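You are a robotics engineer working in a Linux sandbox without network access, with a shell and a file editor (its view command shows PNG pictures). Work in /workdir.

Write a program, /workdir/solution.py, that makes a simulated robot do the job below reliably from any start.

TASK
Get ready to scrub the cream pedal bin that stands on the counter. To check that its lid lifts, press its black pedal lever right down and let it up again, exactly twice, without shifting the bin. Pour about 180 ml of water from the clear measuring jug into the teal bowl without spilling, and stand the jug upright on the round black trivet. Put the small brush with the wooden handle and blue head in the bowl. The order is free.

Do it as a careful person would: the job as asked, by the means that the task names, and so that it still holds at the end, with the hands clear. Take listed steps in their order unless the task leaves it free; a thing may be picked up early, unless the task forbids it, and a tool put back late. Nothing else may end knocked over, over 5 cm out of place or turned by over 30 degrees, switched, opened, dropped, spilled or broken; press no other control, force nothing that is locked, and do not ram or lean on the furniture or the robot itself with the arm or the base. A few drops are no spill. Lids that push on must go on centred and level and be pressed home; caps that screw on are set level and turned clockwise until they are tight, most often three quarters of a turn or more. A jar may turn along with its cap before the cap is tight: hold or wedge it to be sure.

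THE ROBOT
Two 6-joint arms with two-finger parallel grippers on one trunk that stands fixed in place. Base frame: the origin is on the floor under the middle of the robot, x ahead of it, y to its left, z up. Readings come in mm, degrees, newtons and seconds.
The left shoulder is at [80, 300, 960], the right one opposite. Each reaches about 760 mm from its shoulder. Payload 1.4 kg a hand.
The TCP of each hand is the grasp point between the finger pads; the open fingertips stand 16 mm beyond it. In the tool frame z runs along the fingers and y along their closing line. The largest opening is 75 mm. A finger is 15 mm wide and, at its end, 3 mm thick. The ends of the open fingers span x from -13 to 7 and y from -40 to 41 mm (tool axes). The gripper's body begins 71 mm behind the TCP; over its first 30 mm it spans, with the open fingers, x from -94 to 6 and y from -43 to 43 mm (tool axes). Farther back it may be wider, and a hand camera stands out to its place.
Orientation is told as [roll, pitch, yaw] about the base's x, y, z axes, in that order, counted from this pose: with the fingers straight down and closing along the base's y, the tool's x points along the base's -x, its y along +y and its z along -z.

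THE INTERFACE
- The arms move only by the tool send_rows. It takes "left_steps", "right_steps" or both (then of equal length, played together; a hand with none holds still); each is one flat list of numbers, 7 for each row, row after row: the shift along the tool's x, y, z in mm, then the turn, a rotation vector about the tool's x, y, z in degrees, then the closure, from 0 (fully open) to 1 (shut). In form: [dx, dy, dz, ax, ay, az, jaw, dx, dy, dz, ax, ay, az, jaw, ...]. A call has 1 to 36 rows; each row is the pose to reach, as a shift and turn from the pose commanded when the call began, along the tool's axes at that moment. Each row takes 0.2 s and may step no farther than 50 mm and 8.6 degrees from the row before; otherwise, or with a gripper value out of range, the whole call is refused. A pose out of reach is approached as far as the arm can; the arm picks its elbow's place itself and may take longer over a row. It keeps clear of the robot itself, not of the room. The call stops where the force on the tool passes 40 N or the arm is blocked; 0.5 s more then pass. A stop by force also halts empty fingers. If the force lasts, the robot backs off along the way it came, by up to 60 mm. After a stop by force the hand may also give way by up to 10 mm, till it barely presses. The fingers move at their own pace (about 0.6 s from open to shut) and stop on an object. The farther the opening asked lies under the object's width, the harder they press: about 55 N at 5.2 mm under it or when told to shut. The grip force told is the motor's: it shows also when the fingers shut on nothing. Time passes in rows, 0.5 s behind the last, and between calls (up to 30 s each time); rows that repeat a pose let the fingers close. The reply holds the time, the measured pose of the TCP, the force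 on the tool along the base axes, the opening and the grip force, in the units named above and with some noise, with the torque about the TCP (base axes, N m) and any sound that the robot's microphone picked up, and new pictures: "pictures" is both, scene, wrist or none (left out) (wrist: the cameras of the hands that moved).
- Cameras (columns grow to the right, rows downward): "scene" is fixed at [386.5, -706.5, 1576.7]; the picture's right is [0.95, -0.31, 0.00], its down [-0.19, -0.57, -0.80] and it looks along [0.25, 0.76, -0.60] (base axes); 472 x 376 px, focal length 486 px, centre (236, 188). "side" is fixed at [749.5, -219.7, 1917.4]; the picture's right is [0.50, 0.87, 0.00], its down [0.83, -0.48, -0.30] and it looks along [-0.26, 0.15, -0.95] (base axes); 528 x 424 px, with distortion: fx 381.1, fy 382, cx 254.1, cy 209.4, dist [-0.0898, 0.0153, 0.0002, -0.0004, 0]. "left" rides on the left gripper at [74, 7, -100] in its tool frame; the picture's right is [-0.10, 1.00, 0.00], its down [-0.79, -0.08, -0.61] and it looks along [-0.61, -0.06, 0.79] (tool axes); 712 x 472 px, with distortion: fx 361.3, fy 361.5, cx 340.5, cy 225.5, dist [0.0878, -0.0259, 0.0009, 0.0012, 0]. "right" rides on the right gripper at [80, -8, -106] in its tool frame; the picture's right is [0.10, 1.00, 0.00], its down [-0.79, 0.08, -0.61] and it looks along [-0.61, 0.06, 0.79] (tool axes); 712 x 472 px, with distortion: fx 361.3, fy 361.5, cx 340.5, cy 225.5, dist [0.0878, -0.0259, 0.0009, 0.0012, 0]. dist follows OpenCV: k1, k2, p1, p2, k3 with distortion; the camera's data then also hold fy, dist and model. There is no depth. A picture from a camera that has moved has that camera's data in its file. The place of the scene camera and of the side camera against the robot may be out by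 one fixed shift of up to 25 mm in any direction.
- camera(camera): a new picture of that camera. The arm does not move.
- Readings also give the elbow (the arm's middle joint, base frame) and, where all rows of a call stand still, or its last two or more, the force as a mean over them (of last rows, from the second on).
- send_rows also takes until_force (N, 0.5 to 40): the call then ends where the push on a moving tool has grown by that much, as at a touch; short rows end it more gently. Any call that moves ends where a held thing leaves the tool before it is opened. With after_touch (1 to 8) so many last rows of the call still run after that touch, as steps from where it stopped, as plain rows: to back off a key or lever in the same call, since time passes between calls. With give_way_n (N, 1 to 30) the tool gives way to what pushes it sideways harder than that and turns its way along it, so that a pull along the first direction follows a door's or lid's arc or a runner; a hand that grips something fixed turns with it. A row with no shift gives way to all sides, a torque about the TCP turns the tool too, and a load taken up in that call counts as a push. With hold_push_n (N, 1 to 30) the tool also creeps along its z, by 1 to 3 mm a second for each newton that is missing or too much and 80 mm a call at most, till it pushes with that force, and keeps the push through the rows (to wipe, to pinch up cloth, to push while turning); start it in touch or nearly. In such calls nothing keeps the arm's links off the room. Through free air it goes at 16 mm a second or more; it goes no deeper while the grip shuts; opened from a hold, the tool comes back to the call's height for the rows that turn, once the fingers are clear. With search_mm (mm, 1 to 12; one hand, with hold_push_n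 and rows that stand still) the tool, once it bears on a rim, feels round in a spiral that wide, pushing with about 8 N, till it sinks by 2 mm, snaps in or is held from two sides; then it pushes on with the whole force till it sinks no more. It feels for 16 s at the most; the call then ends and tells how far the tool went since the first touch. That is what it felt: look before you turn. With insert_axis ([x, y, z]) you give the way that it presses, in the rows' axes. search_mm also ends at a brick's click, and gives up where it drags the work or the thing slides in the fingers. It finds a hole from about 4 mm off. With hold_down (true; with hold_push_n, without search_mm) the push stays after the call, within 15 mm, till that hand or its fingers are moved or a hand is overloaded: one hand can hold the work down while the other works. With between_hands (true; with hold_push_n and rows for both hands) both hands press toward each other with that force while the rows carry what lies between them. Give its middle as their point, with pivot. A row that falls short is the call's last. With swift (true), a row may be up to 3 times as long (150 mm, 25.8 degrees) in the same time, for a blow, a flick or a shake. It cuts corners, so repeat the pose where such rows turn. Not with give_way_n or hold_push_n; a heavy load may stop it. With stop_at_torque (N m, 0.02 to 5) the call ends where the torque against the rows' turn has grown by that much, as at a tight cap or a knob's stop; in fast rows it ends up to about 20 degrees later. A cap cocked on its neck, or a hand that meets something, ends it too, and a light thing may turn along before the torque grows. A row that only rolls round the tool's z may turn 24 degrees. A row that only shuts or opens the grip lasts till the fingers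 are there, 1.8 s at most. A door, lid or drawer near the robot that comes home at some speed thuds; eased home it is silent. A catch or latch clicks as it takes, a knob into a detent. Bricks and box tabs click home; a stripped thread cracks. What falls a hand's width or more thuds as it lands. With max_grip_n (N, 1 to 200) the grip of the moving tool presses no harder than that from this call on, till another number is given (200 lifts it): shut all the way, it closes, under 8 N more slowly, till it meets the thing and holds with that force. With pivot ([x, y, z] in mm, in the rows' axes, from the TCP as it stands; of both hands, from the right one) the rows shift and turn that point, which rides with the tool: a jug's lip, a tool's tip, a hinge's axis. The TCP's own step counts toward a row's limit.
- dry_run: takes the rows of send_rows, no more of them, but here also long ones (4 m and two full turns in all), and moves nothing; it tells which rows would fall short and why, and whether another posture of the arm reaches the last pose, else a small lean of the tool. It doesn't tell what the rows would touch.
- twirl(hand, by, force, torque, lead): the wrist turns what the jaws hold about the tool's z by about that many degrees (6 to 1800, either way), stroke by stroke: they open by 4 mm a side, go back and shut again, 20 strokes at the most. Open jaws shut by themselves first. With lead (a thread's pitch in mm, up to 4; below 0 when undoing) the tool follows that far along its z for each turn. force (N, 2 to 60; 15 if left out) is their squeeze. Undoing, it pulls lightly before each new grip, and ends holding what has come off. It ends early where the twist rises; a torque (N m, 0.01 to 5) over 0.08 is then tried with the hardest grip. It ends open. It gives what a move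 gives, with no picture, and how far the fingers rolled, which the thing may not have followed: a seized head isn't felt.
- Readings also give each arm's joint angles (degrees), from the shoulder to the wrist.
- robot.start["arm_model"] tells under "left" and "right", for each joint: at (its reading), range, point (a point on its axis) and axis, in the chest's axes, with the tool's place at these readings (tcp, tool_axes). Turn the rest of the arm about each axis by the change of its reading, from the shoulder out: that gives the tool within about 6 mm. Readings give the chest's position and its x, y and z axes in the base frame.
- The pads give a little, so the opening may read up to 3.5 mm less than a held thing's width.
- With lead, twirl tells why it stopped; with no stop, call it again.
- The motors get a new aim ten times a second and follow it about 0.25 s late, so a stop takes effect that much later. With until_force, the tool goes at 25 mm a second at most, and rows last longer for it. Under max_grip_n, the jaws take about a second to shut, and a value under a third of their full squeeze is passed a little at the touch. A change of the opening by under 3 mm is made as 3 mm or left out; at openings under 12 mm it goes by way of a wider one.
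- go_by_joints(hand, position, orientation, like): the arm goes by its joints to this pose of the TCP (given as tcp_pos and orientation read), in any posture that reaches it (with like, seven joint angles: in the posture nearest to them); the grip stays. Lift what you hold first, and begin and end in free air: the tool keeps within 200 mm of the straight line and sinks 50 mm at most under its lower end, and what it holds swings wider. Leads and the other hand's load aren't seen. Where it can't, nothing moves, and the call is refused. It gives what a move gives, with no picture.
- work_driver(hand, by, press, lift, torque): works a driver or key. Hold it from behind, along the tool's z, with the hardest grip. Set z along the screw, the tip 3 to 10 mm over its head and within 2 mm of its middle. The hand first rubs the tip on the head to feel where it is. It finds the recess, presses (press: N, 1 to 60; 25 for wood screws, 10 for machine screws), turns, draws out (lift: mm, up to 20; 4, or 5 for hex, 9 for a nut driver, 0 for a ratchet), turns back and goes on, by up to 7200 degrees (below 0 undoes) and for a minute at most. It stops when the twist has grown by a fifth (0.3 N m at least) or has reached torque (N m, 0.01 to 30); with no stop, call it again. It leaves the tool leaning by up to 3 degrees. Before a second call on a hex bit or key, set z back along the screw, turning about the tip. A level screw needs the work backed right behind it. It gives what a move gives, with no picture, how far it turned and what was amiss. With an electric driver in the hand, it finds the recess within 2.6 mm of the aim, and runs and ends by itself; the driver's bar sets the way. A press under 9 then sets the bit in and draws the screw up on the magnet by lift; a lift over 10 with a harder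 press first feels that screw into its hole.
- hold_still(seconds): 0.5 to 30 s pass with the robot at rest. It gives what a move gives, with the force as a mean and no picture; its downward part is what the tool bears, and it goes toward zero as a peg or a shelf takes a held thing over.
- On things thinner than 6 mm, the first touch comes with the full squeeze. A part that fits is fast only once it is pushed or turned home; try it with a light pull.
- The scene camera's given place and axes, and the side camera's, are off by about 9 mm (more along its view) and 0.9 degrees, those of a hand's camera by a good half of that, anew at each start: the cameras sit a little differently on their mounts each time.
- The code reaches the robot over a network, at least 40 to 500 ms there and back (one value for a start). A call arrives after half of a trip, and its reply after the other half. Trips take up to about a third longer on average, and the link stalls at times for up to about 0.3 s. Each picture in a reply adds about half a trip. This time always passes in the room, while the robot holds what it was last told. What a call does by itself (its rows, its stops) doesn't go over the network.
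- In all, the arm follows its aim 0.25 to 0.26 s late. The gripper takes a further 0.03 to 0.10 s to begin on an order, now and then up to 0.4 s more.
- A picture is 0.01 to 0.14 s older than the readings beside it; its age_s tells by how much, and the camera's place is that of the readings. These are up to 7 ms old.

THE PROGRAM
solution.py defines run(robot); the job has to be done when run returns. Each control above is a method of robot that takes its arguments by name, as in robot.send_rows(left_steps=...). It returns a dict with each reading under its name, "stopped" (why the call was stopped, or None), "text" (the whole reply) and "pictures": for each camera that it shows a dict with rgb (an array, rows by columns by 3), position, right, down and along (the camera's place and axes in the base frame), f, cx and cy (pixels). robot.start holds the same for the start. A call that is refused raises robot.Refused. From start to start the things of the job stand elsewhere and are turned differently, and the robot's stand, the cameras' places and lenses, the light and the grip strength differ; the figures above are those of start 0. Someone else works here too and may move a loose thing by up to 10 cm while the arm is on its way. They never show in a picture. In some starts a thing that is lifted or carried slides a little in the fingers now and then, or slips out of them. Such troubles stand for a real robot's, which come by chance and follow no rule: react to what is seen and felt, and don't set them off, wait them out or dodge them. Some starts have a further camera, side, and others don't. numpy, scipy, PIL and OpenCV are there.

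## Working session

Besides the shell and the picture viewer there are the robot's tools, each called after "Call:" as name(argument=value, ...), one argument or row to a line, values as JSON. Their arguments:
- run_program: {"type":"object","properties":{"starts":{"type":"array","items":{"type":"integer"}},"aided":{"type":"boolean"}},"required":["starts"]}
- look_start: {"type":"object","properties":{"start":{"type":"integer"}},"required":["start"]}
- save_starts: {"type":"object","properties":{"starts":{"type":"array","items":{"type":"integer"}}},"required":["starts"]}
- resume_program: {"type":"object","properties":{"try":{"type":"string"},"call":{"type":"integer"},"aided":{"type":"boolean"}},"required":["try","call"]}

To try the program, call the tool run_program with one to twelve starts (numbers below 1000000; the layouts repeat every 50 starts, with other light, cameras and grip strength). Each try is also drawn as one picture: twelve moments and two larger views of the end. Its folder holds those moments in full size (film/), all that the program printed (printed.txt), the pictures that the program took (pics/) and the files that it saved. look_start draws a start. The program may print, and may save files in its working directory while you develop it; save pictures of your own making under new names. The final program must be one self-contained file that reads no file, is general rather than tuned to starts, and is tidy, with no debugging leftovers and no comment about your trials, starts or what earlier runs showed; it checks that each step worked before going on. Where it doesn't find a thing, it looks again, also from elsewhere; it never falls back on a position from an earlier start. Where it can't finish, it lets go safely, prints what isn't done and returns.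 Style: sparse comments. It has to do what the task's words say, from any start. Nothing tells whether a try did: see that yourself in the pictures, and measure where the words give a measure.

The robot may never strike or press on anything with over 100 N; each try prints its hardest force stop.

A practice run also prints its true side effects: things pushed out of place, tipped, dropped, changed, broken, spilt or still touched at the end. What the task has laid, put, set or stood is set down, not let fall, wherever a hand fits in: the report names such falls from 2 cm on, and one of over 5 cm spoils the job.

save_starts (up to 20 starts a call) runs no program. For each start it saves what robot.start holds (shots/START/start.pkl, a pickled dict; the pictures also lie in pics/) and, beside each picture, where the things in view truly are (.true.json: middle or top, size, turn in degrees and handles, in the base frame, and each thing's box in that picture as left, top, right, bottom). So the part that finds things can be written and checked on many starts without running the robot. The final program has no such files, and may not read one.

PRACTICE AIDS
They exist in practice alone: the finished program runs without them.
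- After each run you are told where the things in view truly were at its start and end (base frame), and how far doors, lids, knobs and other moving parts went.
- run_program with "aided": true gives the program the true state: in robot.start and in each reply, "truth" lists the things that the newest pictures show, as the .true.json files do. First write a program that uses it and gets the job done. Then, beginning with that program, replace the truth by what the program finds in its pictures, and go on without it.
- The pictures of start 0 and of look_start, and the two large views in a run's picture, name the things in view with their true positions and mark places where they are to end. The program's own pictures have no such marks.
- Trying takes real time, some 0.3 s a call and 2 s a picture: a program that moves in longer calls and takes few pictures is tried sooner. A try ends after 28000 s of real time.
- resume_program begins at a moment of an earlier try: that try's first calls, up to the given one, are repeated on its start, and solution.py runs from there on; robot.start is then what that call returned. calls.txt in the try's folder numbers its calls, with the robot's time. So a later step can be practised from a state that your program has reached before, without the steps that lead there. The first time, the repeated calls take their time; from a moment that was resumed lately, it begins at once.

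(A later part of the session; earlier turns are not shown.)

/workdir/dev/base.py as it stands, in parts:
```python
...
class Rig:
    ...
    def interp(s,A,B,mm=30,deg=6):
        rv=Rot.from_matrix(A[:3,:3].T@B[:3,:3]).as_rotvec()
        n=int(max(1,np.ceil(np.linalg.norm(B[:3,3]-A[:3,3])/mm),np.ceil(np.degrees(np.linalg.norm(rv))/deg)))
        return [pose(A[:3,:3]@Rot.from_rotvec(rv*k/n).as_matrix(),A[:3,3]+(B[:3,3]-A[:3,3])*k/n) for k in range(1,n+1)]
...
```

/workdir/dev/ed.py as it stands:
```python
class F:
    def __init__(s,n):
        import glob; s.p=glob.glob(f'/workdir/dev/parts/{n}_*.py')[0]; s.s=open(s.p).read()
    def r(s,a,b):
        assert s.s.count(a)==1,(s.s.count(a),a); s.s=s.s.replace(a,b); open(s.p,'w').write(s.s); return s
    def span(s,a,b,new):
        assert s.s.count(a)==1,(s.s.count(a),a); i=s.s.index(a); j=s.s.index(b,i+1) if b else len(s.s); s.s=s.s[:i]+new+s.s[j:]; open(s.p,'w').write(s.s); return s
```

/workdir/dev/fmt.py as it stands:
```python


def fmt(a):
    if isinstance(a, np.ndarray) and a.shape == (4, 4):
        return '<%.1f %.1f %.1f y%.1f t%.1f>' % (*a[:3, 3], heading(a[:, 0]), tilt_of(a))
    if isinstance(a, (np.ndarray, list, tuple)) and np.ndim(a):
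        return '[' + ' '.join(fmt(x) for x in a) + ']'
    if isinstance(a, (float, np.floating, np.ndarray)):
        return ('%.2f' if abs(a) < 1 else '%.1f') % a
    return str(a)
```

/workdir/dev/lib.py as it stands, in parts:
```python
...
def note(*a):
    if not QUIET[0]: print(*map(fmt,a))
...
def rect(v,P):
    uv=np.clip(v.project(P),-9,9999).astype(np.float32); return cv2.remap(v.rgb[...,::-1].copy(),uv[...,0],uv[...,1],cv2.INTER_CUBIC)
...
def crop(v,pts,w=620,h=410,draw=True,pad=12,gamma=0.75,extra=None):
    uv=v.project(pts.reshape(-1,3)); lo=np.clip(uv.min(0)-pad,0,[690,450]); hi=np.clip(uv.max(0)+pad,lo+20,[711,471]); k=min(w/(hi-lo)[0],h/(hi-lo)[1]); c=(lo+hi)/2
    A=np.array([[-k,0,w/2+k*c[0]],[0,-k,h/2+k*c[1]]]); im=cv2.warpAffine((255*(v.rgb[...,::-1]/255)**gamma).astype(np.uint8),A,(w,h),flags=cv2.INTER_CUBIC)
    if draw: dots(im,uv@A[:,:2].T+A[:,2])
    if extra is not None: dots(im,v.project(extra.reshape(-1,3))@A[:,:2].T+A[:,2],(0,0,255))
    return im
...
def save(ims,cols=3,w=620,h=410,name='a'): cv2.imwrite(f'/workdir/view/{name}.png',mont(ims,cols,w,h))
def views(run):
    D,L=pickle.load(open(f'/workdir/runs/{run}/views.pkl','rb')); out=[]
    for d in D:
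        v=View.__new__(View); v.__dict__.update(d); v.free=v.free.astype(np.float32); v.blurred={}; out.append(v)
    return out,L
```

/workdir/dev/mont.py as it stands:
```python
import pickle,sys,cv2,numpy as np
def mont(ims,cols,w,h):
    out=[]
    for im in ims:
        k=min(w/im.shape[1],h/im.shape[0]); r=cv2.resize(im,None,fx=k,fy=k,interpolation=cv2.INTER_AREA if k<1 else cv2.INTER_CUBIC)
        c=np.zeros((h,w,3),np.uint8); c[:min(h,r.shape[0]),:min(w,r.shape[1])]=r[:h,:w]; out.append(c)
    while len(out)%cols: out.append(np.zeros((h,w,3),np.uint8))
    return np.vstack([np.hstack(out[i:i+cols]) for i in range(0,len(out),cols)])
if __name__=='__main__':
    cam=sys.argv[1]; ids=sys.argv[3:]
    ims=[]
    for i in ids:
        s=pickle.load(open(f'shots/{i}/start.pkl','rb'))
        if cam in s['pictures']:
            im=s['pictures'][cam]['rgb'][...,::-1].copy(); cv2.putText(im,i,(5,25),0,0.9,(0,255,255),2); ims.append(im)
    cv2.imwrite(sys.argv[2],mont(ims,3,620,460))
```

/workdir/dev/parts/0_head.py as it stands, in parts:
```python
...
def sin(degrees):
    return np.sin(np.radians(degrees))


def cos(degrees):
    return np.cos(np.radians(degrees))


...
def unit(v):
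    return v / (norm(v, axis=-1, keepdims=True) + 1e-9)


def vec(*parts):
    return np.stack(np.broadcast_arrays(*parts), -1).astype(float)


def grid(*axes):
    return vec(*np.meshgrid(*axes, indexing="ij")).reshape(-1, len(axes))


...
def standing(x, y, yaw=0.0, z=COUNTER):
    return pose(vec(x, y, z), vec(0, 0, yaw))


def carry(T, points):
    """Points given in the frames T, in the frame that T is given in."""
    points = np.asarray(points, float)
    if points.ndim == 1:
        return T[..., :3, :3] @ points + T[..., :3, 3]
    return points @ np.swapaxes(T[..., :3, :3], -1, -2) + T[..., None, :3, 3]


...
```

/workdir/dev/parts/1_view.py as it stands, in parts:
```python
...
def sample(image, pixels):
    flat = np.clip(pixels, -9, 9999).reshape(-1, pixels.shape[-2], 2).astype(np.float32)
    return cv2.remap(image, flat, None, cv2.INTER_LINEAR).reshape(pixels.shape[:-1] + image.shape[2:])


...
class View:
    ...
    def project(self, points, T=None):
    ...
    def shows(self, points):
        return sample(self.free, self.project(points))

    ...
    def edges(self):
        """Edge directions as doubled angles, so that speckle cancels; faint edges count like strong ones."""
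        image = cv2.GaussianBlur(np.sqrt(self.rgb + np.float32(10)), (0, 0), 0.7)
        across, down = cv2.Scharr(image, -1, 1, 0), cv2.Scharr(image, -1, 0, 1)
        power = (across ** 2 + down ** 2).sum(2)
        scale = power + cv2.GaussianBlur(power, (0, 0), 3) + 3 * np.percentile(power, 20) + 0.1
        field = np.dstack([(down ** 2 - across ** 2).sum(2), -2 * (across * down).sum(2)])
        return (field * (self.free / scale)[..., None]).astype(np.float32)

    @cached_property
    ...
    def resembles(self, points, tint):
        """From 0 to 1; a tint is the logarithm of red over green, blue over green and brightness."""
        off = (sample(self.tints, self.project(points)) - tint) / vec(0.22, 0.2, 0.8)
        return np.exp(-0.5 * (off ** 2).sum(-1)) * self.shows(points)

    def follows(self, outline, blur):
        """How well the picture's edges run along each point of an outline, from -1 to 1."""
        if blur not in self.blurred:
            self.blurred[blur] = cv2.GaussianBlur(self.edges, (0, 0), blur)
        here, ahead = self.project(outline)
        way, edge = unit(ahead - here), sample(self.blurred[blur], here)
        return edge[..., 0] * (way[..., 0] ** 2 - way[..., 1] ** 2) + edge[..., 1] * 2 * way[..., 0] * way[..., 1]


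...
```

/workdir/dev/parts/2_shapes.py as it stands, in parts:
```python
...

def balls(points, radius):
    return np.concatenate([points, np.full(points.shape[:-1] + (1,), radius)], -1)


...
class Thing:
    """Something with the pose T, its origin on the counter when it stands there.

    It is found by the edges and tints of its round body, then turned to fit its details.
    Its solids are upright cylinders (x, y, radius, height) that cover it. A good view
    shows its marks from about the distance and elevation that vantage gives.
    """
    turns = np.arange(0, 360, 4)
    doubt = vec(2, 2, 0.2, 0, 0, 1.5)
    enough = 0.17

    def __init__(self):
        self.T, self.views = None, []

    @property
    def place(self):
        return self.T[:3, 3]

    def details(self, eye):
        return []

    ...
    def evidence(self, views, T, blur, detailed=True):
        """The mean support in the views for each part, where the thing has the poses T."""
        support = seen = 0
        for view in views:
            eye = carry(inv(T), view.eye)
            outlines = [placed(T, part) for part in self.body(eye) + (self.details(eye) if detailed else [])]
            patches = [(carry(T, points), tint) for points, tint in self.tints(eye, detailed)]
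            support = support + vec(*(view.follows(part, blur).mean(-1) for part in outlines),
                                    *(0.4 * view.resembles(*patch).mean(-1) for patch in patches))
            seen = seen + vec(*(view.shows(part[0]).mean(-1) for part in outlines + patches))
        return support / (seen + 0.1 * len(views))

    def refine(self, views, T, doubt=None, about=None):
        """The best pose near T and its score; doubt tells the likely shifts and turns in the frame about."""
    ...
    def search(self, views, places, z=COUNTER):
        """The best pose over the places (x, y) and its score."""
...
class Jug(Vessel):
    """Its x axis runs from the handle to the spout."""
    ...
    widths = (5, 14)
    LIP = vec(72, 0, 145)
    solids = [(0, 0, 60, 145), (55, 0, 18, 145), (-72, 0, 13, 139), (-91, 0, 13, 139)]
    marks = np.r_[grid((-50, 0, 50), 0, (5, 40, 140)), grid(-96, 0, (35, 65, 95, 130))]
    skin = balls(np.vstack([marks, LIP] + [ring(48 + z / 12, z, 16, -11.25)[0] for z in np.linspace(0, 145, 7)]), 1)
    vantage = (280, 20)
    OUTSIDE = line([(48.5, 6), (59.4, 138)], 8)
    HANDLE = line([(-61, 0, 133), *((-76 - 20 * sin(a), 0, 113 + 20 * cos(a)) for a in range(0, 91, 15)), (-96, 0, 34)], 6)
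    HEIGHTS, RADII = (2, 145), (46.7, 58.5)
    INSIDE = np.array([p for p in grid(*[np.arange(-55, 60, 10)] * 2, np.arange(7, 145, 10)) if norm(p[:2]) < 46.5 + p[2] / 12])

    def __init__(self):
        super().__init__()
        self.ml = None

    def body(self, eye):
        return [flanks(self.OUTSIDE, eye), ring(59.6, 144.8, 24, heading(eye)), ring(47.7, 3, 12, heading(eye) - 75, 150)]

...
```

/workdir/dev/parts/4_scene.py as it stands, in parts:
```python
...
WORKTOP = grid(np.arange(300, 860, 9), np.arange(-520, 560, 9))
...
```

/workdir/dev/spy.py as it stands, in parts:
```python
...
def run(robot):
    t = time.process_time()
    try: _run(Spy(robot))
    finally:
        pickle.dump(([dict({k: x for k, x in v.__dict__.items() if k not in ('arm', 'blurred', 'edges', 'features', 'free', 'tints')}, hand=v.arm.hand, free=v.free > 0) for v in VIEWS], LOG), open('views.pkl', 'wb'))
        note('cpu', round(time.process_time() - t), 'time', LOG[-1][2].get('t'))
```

View /workdir/view/a.png

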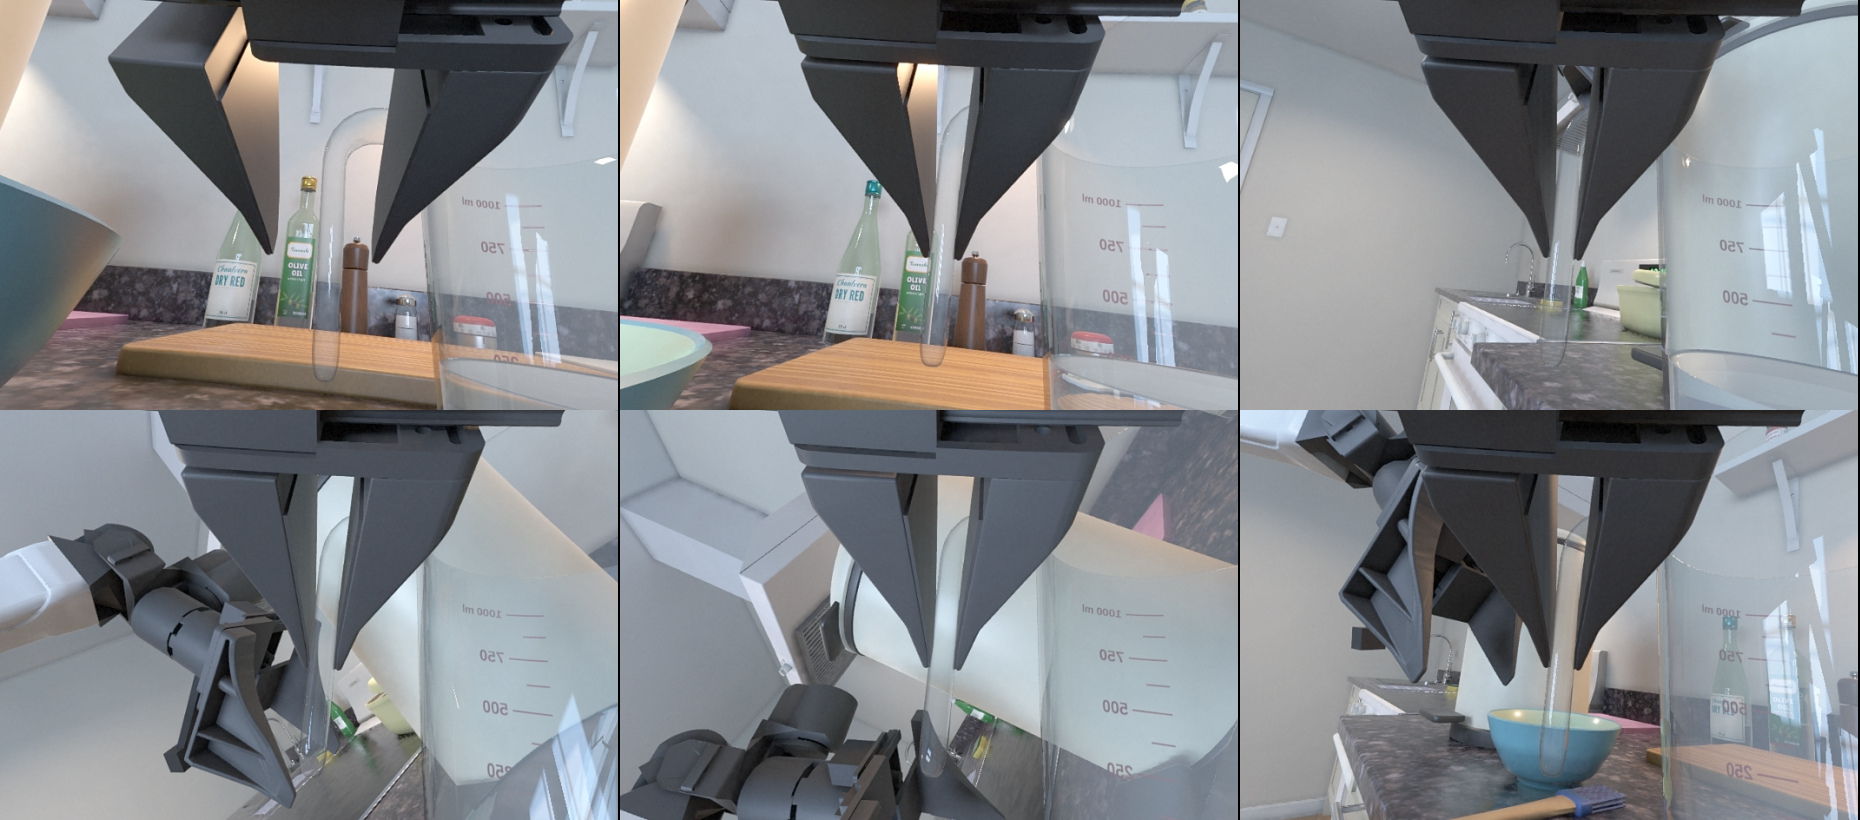

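```bash
cd /workdir; grep -e "hold jug" -e gripped -e "put jug" -e " tilt" runs/014_start0/notes.txt | cut -c1-170; cd dev; cat > t27.py <<'E'
from lib import *
import re
V,L=views('014_start0')
ids=[int(re.match(r'\d+/(\d+)',l)[1]) for l in open('../runs/014_start0/notes.txt') if 'hold jug' in l]
ids=[ids[0]-1]+ids
ims=[]
for i in ids[:9]:
    v=V[i]; im=(255*(v.rgb[::-1,::-1,::-1]/255)**.7).astype(np.uint8); im=np.ascontiguousarray(im); 
    for y in range(0,472,50):
        for x in range(0,712,50): cv2.circle(im,(x,y),1,(0,255,255),-1)
    ims.append(im)
save(ims,3,560,372)
E
python t27.py
```

```text
68/19 gripped 9.8 <-95.9 8.4 85.2 y88.1 t111.4> 
71/20 hold jug <737.1 -209.7 940.3 y87.4 t2.4> 0.27 [-2.6 1.2 -0.54] [0.75 0.15 -1.8] [0.22 0.29 0.29 0.28] 9.8 TRUE<734 -210 936 y91 t3>
76/22 hold jug <685.0 -175.3 946.2 y110.8 t1.6> 0.20 [-1.4 0.70 0.70] [-0.34 -0.66 -1.7] [0.21 0.14 0.28 0.17] 9.4 TRUE<680 -179 943 y114 t3>
82/24 hold jug <694.5 -189.3 987.2 y110.8 t44.7> 0.31 [-2.1 0.97 2.3] [0.33 -1.6 -2.5] [0.39 0.32 0.28 0.26] 9.4 TRUE<674 -162 1047 y-65 t45>
85/24 tilt 71.9 <684.4 -184.4 1028.5 y110.8 t71.9> <685.8 -183.4 1029.0 y110.0 t71.9> 
90/27 hold jug <705.8 -187.0 1007.4 y107.5 t43.5> 0.26 [3.3 0.71 2.6] [-0.79 -6.3 -0.35] [0.33 0.10 0.31 0.31] 9.4 TRUE<676 -166 1067 y-69 t45>
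93/27 tilt 75.1 <684.2 -181.5 1039.3 y108.4 t74.6> <685.1 -181.6 1035.7 y110.0 t75.1> 
98/30 hold jug <692.7 -189.3 998.1 y108.1 t41.5> 0.24 [-1.6 -0.26 0.40] [-0.28 0.54 0.54] [0.36 0.04 0.31 0.27] 9.4 TRUE<674 -169 1054 y-67 t45>
101/30 tilt 77.7 <684.3 -180.3 1043.8 y108.9 t77.4> <684.4 -179.7 1041.0 y110.0 t77.7> 
111/34 hold jug <552.2 -235.9 968.4 y100.9 t2.6> 0.23 [-2.3 0.07 -9.1] [-1.6 -1.3 0.90] [0.20 0.19 0.38 0.17] 9.4 TRUE<553 -258 1019 y-76 t12>
122/36 hold jug <553.8 -238.9 964.0 y100.0 t3.1> 0.25 [0.55 -0.36 -7.3] [-0.07 -2.6 0.17] [0.23 0.17 0.34 0.25] 9.4 TRUE<556 -260 1015 y-76 t13>
131/36 put jug <555.3 -238.2 933.0 y100.0 t0.0> <576.0 -235.7 956.4 y100.5 t5.9> TRUE<571 -240 941 y105 t9>
158/46 gripped 16.1 <-143.9 -0.4 16.6 y179.9 t129.7> 
181/53 gripped 16.1 <-144.3 0.0 15.7 y-179.7 t130.0> 
```

View /workdir/view/a.png

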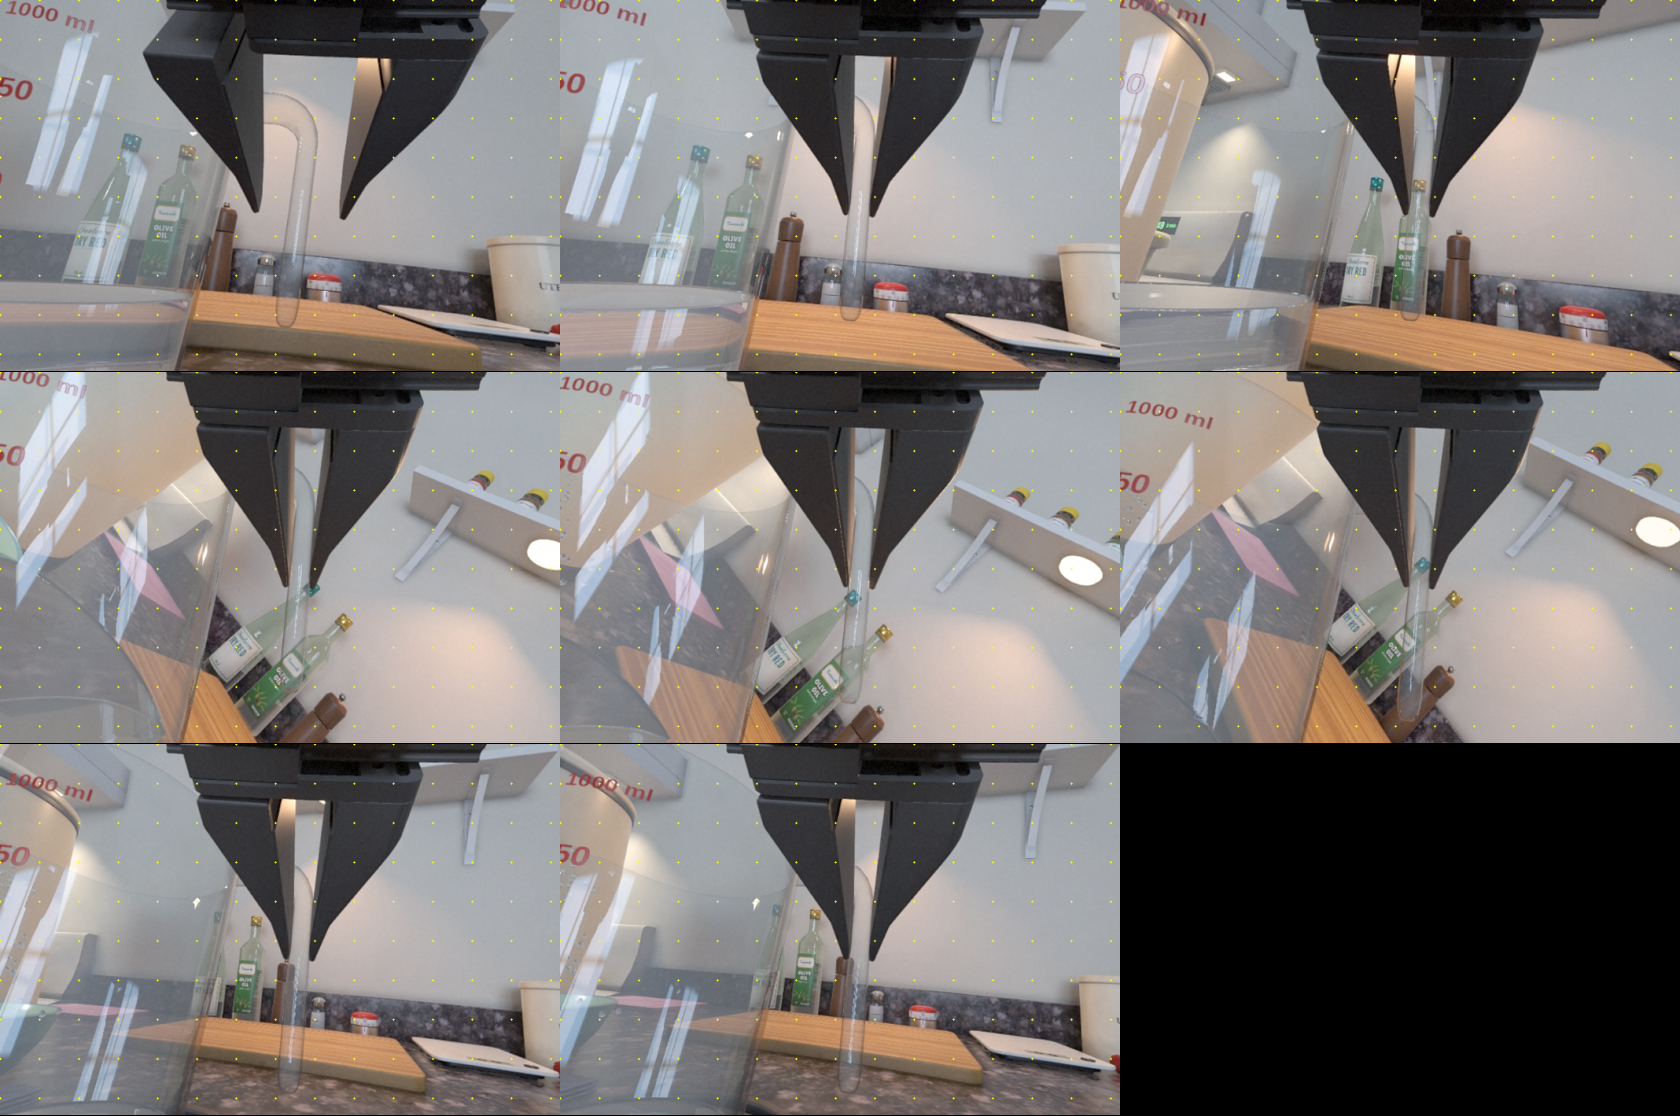

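```bash
cd /workdir
grep -e "approach jug" -e "find jug" -e "confirm jug" runs/014*/notes.txt runs/010*/notes.txt | cut -c6-130; cd dev; cat > t27.py <<'E'
from lib import *
def unwrap(v,T,k=5):
    A,H=np.meshgrid(np.arange(55,125,1/k),np.arange(135,20,-1/k)); r=48+H/12
    im=rect(v,carry(T,vec(r*cos(A),r*sin(A),H).reshape(-1,3)).reshape(A.shape+(3,))); im=(255*(im/255)**.8).astype(np.uint8)
    for a in range(60,125,10):
        for h in range(30,135,10): cv2.circle(im,((a-55)*k,(135-h)*k),1,(0,0,255) if a==90 or h==100 else (0,255,255),-1)
    return im
ims=[]
for run,ids,fit,T in (('014_start0',(16,17,18,19),(15,16,17,18),standing(738,-200,90)),('014_start8',(16,17,18,19),(15,16,17,18,19),standing(619.4,-189.3,-91))):
    V,L=views(run); j=Jug(); j.T=T
    T,s=j.search([V[i] for i in fit],WORKTOP[norm(WORKTOP-T[:2,3],axis=1)<60]); note(T,s)
    ims+=[unwrap(V[i],T) for i in ids]
save(ims,4,350,575)
E
python t27.py
```

```text
014_start0/notes.txt:55/16 find jug <738.1 -207.1 914.4 y82.8 t0.0> 0.33 [0.32 0.22 0.57 0.19] TRUE<745 -208 915 y84 t0>
014_start0/notes.txt:59/17 confirm jug <748.3 -206.2 915.1 y84.1 t0.0> 0.23 12.5 [0.35 0.22 0.05 0.31] TRUE<745 -208 915 y84 
014_start0/notes.txt:59/17 approach jug <748.3 -206.2 915.1 y84.1 t0.0> TRUE<745 -208 915 y84 t0>
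014_start0/notes.txt:63/18 confirm jug <750.9 -206.1 917.4 y84.5 t0.0> 0.23 4.0 [0.28 0.14 0.17 0.32] TRUE<745 -208 915 y84 t
014_start0/notes.txt:63/18 approach jug <750.9 -206.1 917.3 y85.7 t0.0> TRUE<745 -208 915 y84 t0>
014_start0/notes.txt:66/19 confirm jug <752.8 -206.7 916.1 y87.3 t0.0> 0.23 4.7 [0.21 0.18 0.30 0.24] TRUE<747 -209 915 y89 t
014_start0/notes.txt:139/39 find jug <561.5 -229.8 933.2 y124.2 t0.0> 0.27 [0.24 0.11 0.53 0.22] TRUE<564 -231 933 y123 t0>
014_start8/notes.txt:51/16 find jug <619.4 -188.6 915.0 y-92.1 t0.0> 0.32 [0.29 0.24 0.53 0.21] TRUE<617 -185 915 y-91 t0>
014_start8/notes.txt:54/17 confirm jug <623.1 -189.7 914.9 y-88.8 t0.0> 0.22 6.6 [0.31 0.24 0.00 0.34] TRUE<617 -185 915 y-91
014_start8/notes.txt:54/17 approach jug <623.0 -189.7 914.8 y-88.5 t0.0> TRUE<617 -185 915 y-91 t0>
014_start8/notes.txt:57/18 confirm jug <619.1 -189.3 914.4 y-91.0 t0.0> 0.21 6.1 [0.33 0.24 0.00 0.27] TRUE<617 -185 915 y-91
014_start8/notes.txt:57/18 approach jug <618.2 -189.1 914.0 y-91.1 t0.0> TRUE<617 -185 915 y-91 t0>
014_start8/notes.txt:60/19 confirm jug <619.4 -190.7 913.6 y-90.0 t0.0> 0.22 2.8 [0.27 0.31 0.00 0.28] TRUE<617 -185 915 y-91
014_start8/notes.txt:138/45 find jug <452.6 -246.9 933.5 y-49.2 t0.0> 0.30 [0.27 0.17 0.47 0.28] TRUE<450 -243 933 y-49 t0>
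010_start2/notes.txt:170/35 find jug <627.6 -159.7 915.6 y84.2 t0.0> 0.25 [0.26 0.16 0.47 0.11] TRUE<630 -148 915 y90 t0>
010_start2/notes.txt:174/36 confirm jug <636.3 -156.8 915.8 y87.4 t0.0> 0.22 14.3 [0.34 0.23 0.00 0.32] TRUE<630 -148 915 y90
010_start2/notes.txt:185/40 find jug <629.5 -157.2 914.2 y88.2 t0.0> 0.31 [0.34 0.16 0.59 0.16] TRUE<630 -148 915 y90 t0>
010_start2/notes.txt:189/41 confirm jug <633.0 -156.4 914.5 y88.0 t0.0> 0.21 3.7 [0.32 0.19 0.00 0.31] TRUE<630 -148 915 y90 
010_start2/notes.txt:189/41 approach jug <629.8 -157.2 914.0 y88.1 t0.0> TRUE<630 -148 915 y90 t0>
010_start2/notes.txt:192/42 confirm jug <631.5 -156.6 914.2 y86.4 t0.0> 0.35 3.3 [0.35 0.23 0.46 0.37] TRUE<630 -148 915 y90 
010_start2/notes.txt:192/42 approach jug <630.3 -157.3 914.3 y86.9 t0.0> TRUE<630 -148 915 y90 t0>
010_start2/notes.txt:197/43 confirm jug <632.1 -156.7 913.7 y87.9 t0.0> 0.26 3.6 [0.27 0.14 0.30 0.34] TRUE<630 -148 915 y90 
010_start2/notes.txt:268/69 find jug <445.0 -271.4 933.9 y129.2 t0.0> 0.29 [0.24 0.18 0.58 0.15] TRUE<445 -265 933 y128 t0>
<740.0 -206.6 913.3 y83.4 t0.0> 0.28
<620.3 -188.1 914.5 y-92.0 t0.0> 0.29
```

View /workdir/view/a.png

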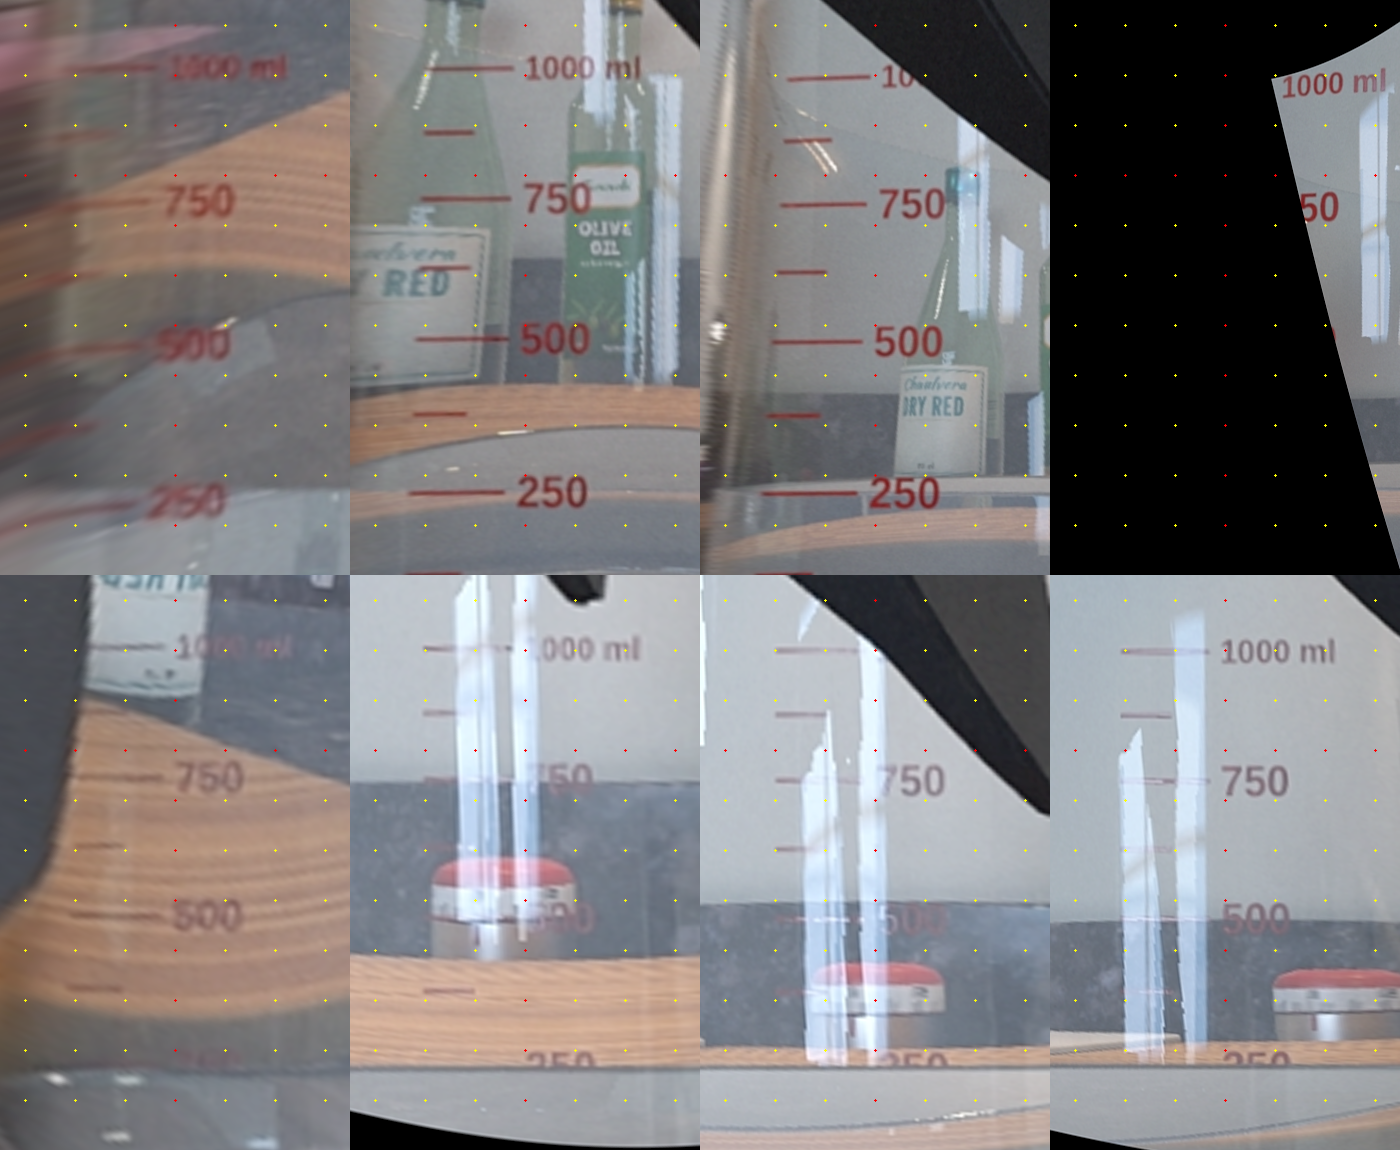

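```bash
cd /workdir/dev; cp -r parts parts_014; cat > p.py <<'E'
from ed import F
F(1).r('''        field = np.dstack([(down ** 2 - across ** 2).sum(2), -2 * (across * down).sum(2)])
        return (field * (self.free / scale)[..., None]).astype(np.float32)
''','''        return np.dstack([(down ** 2 - across ** 2).sum(2) / scale, -2 * (across * down).sum(2) / scale])

    @cached_property
    def redness(self):
        """How far each pixel stands out in red from those around it."""
        light = np.log(cv2.GaussianBlur(self.rgb + np.float32(10), (0, 0), 0.5))
        red = light[..., 0] - light[..., 1]
        red -= cv2.GaussianBlur(red, (0, 0), 5)
        return red / np.sqrt(red ** 2 + cv2.GaussianBlur(red ** 2, (0, 0), 4) + 0.02 ** 2)
''').r('''    def follows(self, outline, blur):
        """How well the picture's edges run along each point of an outline, from -1 to 1."""
        if blur not in self.blurred:
            self.blurred[blur] = cv2.GaussianBlur(self.edges, (0, 0), blur)
        here, ahead = self.project(outline)
        way, edge = unit(ahead - here), sample(self.blurred[blur], here)
''','''    def softened(self, name, blur):
        if (name, blur) not in self.blurred:
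            self.blurred[name, blur] = cv2.GaussianBlur(np.float32(getattr(self, name).T * self.free.T).T, (0, 0), blur)
        return self.blurred[name, blur]

    def printed(self, points, blur):
        return sample(self.softened("redness", blur), self.project(points))

    def follows(self, outline, blur):
        """How well the picture's edges run along each point of an outline, from -1 to 1."""
        here, ahead = self.project(outline)
        way, edge = unit(ahead - here), sample(self.softened("edges", blur), here)
''')
F(2).r('''def balls(points, radius):''','''def lettering(text, left, right, middle, height):
    """Points (across, up) on the strokes of a text that fills a box."""
    row, column = np.nonzero(cv2.putText(np.zeros((20, 80), np.uint8), text, (2, 15), cv2.FONT_HERSHEY_SIMPLEX, 0.45, 1))
    return vec(np.interp(column, (column.min(), column.max()), (left, right)),
               middle + height * np.interp(row, (row.min(), row.max()), (0.5, -0.5)))[::2]


def balls(points, radius):''').r('''    enough = 0.17

    def __init__''','''    enough = 0.17
    prints = []

    def __init__''').r('''            support = support + vec(*(view.follows(part, blur).mean(-1) for part in outlines),
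                                    *(0.4 * view.resembles(*patch).mean(-1) for patch in patches))
            seen = seen + vec(*(view.shows(part[0]).mean(-1) for part in outlines + patches))
''','''            prints = [(carry(T, points), blur) for points in self.prints if detailed]
            support = support + vec(*(view.follows(part, blur).mean(-1) for part in outlines),
                                    *(0.4 * view.resembles(*part).mean(-1) for part in patches),
                                    *(view.printed(*part).mean(-1) for part in prints))
            seen = seen + vec(*(view.shows(part[0]).mean(-1) for part in outlines + patches + prints))
''').r('''    HEIGHTS, RADII = (2, 145), (46.7, 58.5)
''','''    SCALE = np.vstack([grid(np.linspace(69.5, 86.2, 9), (36, 66.5, 94.5, 120.5)), grid(np.linspace(69.5, 78.5, 5), (51.7, 80.8, 107.7)),
                       lettering("250", 89.9, 102.3, 36, 5.5), lettering("500", 89.9, 102.3, 66.5, 5.5),
                       lettering("750", 89.9, 102.3, 94.5, 5.5), lettering("1000", 91, 103.7, 120.5, 3.9),
                       lettering("ml", 106.7, 111.7, 120.5, 3.9)])
    prints = [vec(*(48 + SCALE[:, 1] / 12) * (cos(SCALE[:, 0]), sin(SCALE[:, 0])), SCALE[:, 1])]
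    HEIGHTS, RADII = (2, 145), (46.7, 58.5)
''')
E
python p.py; sed -i "s/'features', 'free', 'tints')/'features', 'free', 'tints', 'redness')/" spy.py
cat > t27.py <<'E'
from lib import *
ims=[]
print(Jug.SCALE.shape)
for run,ids,fit,T in (('014_start0',(15,16,17,18,19),(15,16),standing(738,-200,90)),('014_start8',(15,16,17,18,19),(15,16),standing(619.4,-189.3,-91)),('010_start2',(34,35,36,39,40,41,42,43),(39,40),standing(630,-157,90))):
    V,L=views(run); j=Jug(); j.T=T
    T,s=j.search([V[i] for i in fit],WORKTOP[norm(WORKTOP-T[:2,3],axis=1)<60]); note(run,T,s,j.evidence([V[i] for i in fit],T,.7))
    Ts,s=j.refine(V[:10],T); note('survey',Ts,s,j.evidence(V[:10],Ts,.7))
    for i in ids:
        U,s=j.refine([V[i]],T); note(i,V[i].hand,U,s,j.evidence([V[i]],U,.7))
        if i in (17,19,41): 
            ims.append(crop(V[i],carry(U,j.prints[0]),400,410))
            v=V[i]; rgb=v.rgb; v.rgb=np.dstack([np.clip(128+127*v.redness,0,255).astype(np.uint8)]*3); ims.append(crop(v,carry(U,j.prints[0]),400,410,draw=False,gamma=1)); v.rgb=rgb
save(ims,4,400,410)
E
python t27.py
```

```text
(220, 2)
014_start0 <737.5 -207.1 914.7 y83.6 t0.0> 0.37 [0.31 0.22 0.58 0.18 0.57]
survey <736.9 -207.0 913.9 y84.1 t0.0> 0.31 [0.29 0.14 0.44 0.12 0.57]
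15 right <738.0 -207.0 914.4 y83.9 t0.0> 0.38 [0.36 0.18 0.59 0.21 0.56]
16 right <737.8 -207.1 914.6 y82.7 t0.0> 0.37 [0.27 0.26 0.57 0.20 0.57]
17 right <741.1 -206.1 913.9 y83.3 t0.0> 0.25 [0.36 0.10 0.00 0.28 0.53]
18 right <741.5 -206.9 913.4 y82.6 t0.0> 0.29 [0.35 0.09 0.37 0.23 0.39]
19 right <750.2 -207.2 914.8 y87.7 t0.0> 0.17 [0.21 0.19 0.26 0.26 -0.08]
014_start8 <619.3 -188.5 915.2 y-92.1 t0.0> 0.32 [0.29 0.23 0.54 0.20 0.36]
survey <620.0 -189.3 915.0 y-91.4 t0.0> 0.29 [0.30 0.18 0.54 0.21 0.20]
15 right <619.4 -188.8 915.1 y-91.0 t0.0> 0.34 [0.27 0.25 0.58 0.24 0.34]
16 right <619.8 -187.0 914.6 y-92.9 t0.0> 0.35 [0.31 0.28 0.58 0.23 0.35]
17 right <623.5 -190.0 914.9 y-90.2 t0.0> 0.24 [0.31 0.23 0.00 0.34 0.32]
18 right <621.6 -188.5 914.9 y-90.7 t0.0> 0.22 [0.32 0.27 0.00 0.24 0.30]
19 right <624.0 -189.0 915.4 y-93.3 t0.0> 0.24 [0.32 0.31 0.00 0.24 0.31]
010_start2 <628.7 -157.5 914.6 y88.4 t0.0> 0.34 [0.34 0.15 0.58 0.14 0.52]
survey <629.1 -157.2 914.7 y89.7 t0.0> 0.34 [0.32 0.19 0.48 0.16 0.55]
34 right <629.9 -157.5 914.2 y87.7 t0.0> 0.38 [0.29 0.23 0.60 0.22 0.56]
35 left <626.9 -161.6 914.2 y89.8 t0.0> 0.34 [0.36 0.13 0.60 0.04 0.59]
36 right <632.4 -157.6 915.0 y87.9 t0.0> 0.27 [0.32 0.18 0.00 0.29 0.56]
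39 right <629.3 -157.1 914.5 y89.1 t0.0> 0.35 [0.29 0.11 0.58 0.19 0.56]
40 right <628.7 -157.3 914.3 y88.1 t0.0> 0.37 [0.36 0.22 0.58 0.18 0.53]
41 right <631.3 -156.8 914.5 y87.9 t0.0> 0.27 [0.31 0.17 0.00 0.31 0.54]
42 right <630.5 -157.1 914.6 y87.9 t0.0> 0.38 [0.36 0.18 0.48 0.31 0.55]
43 right <630.8 -157.0 914.2 y87.6 t0.0> 0.27 [0.28 0.08 0.28 0.30 0.41]
```

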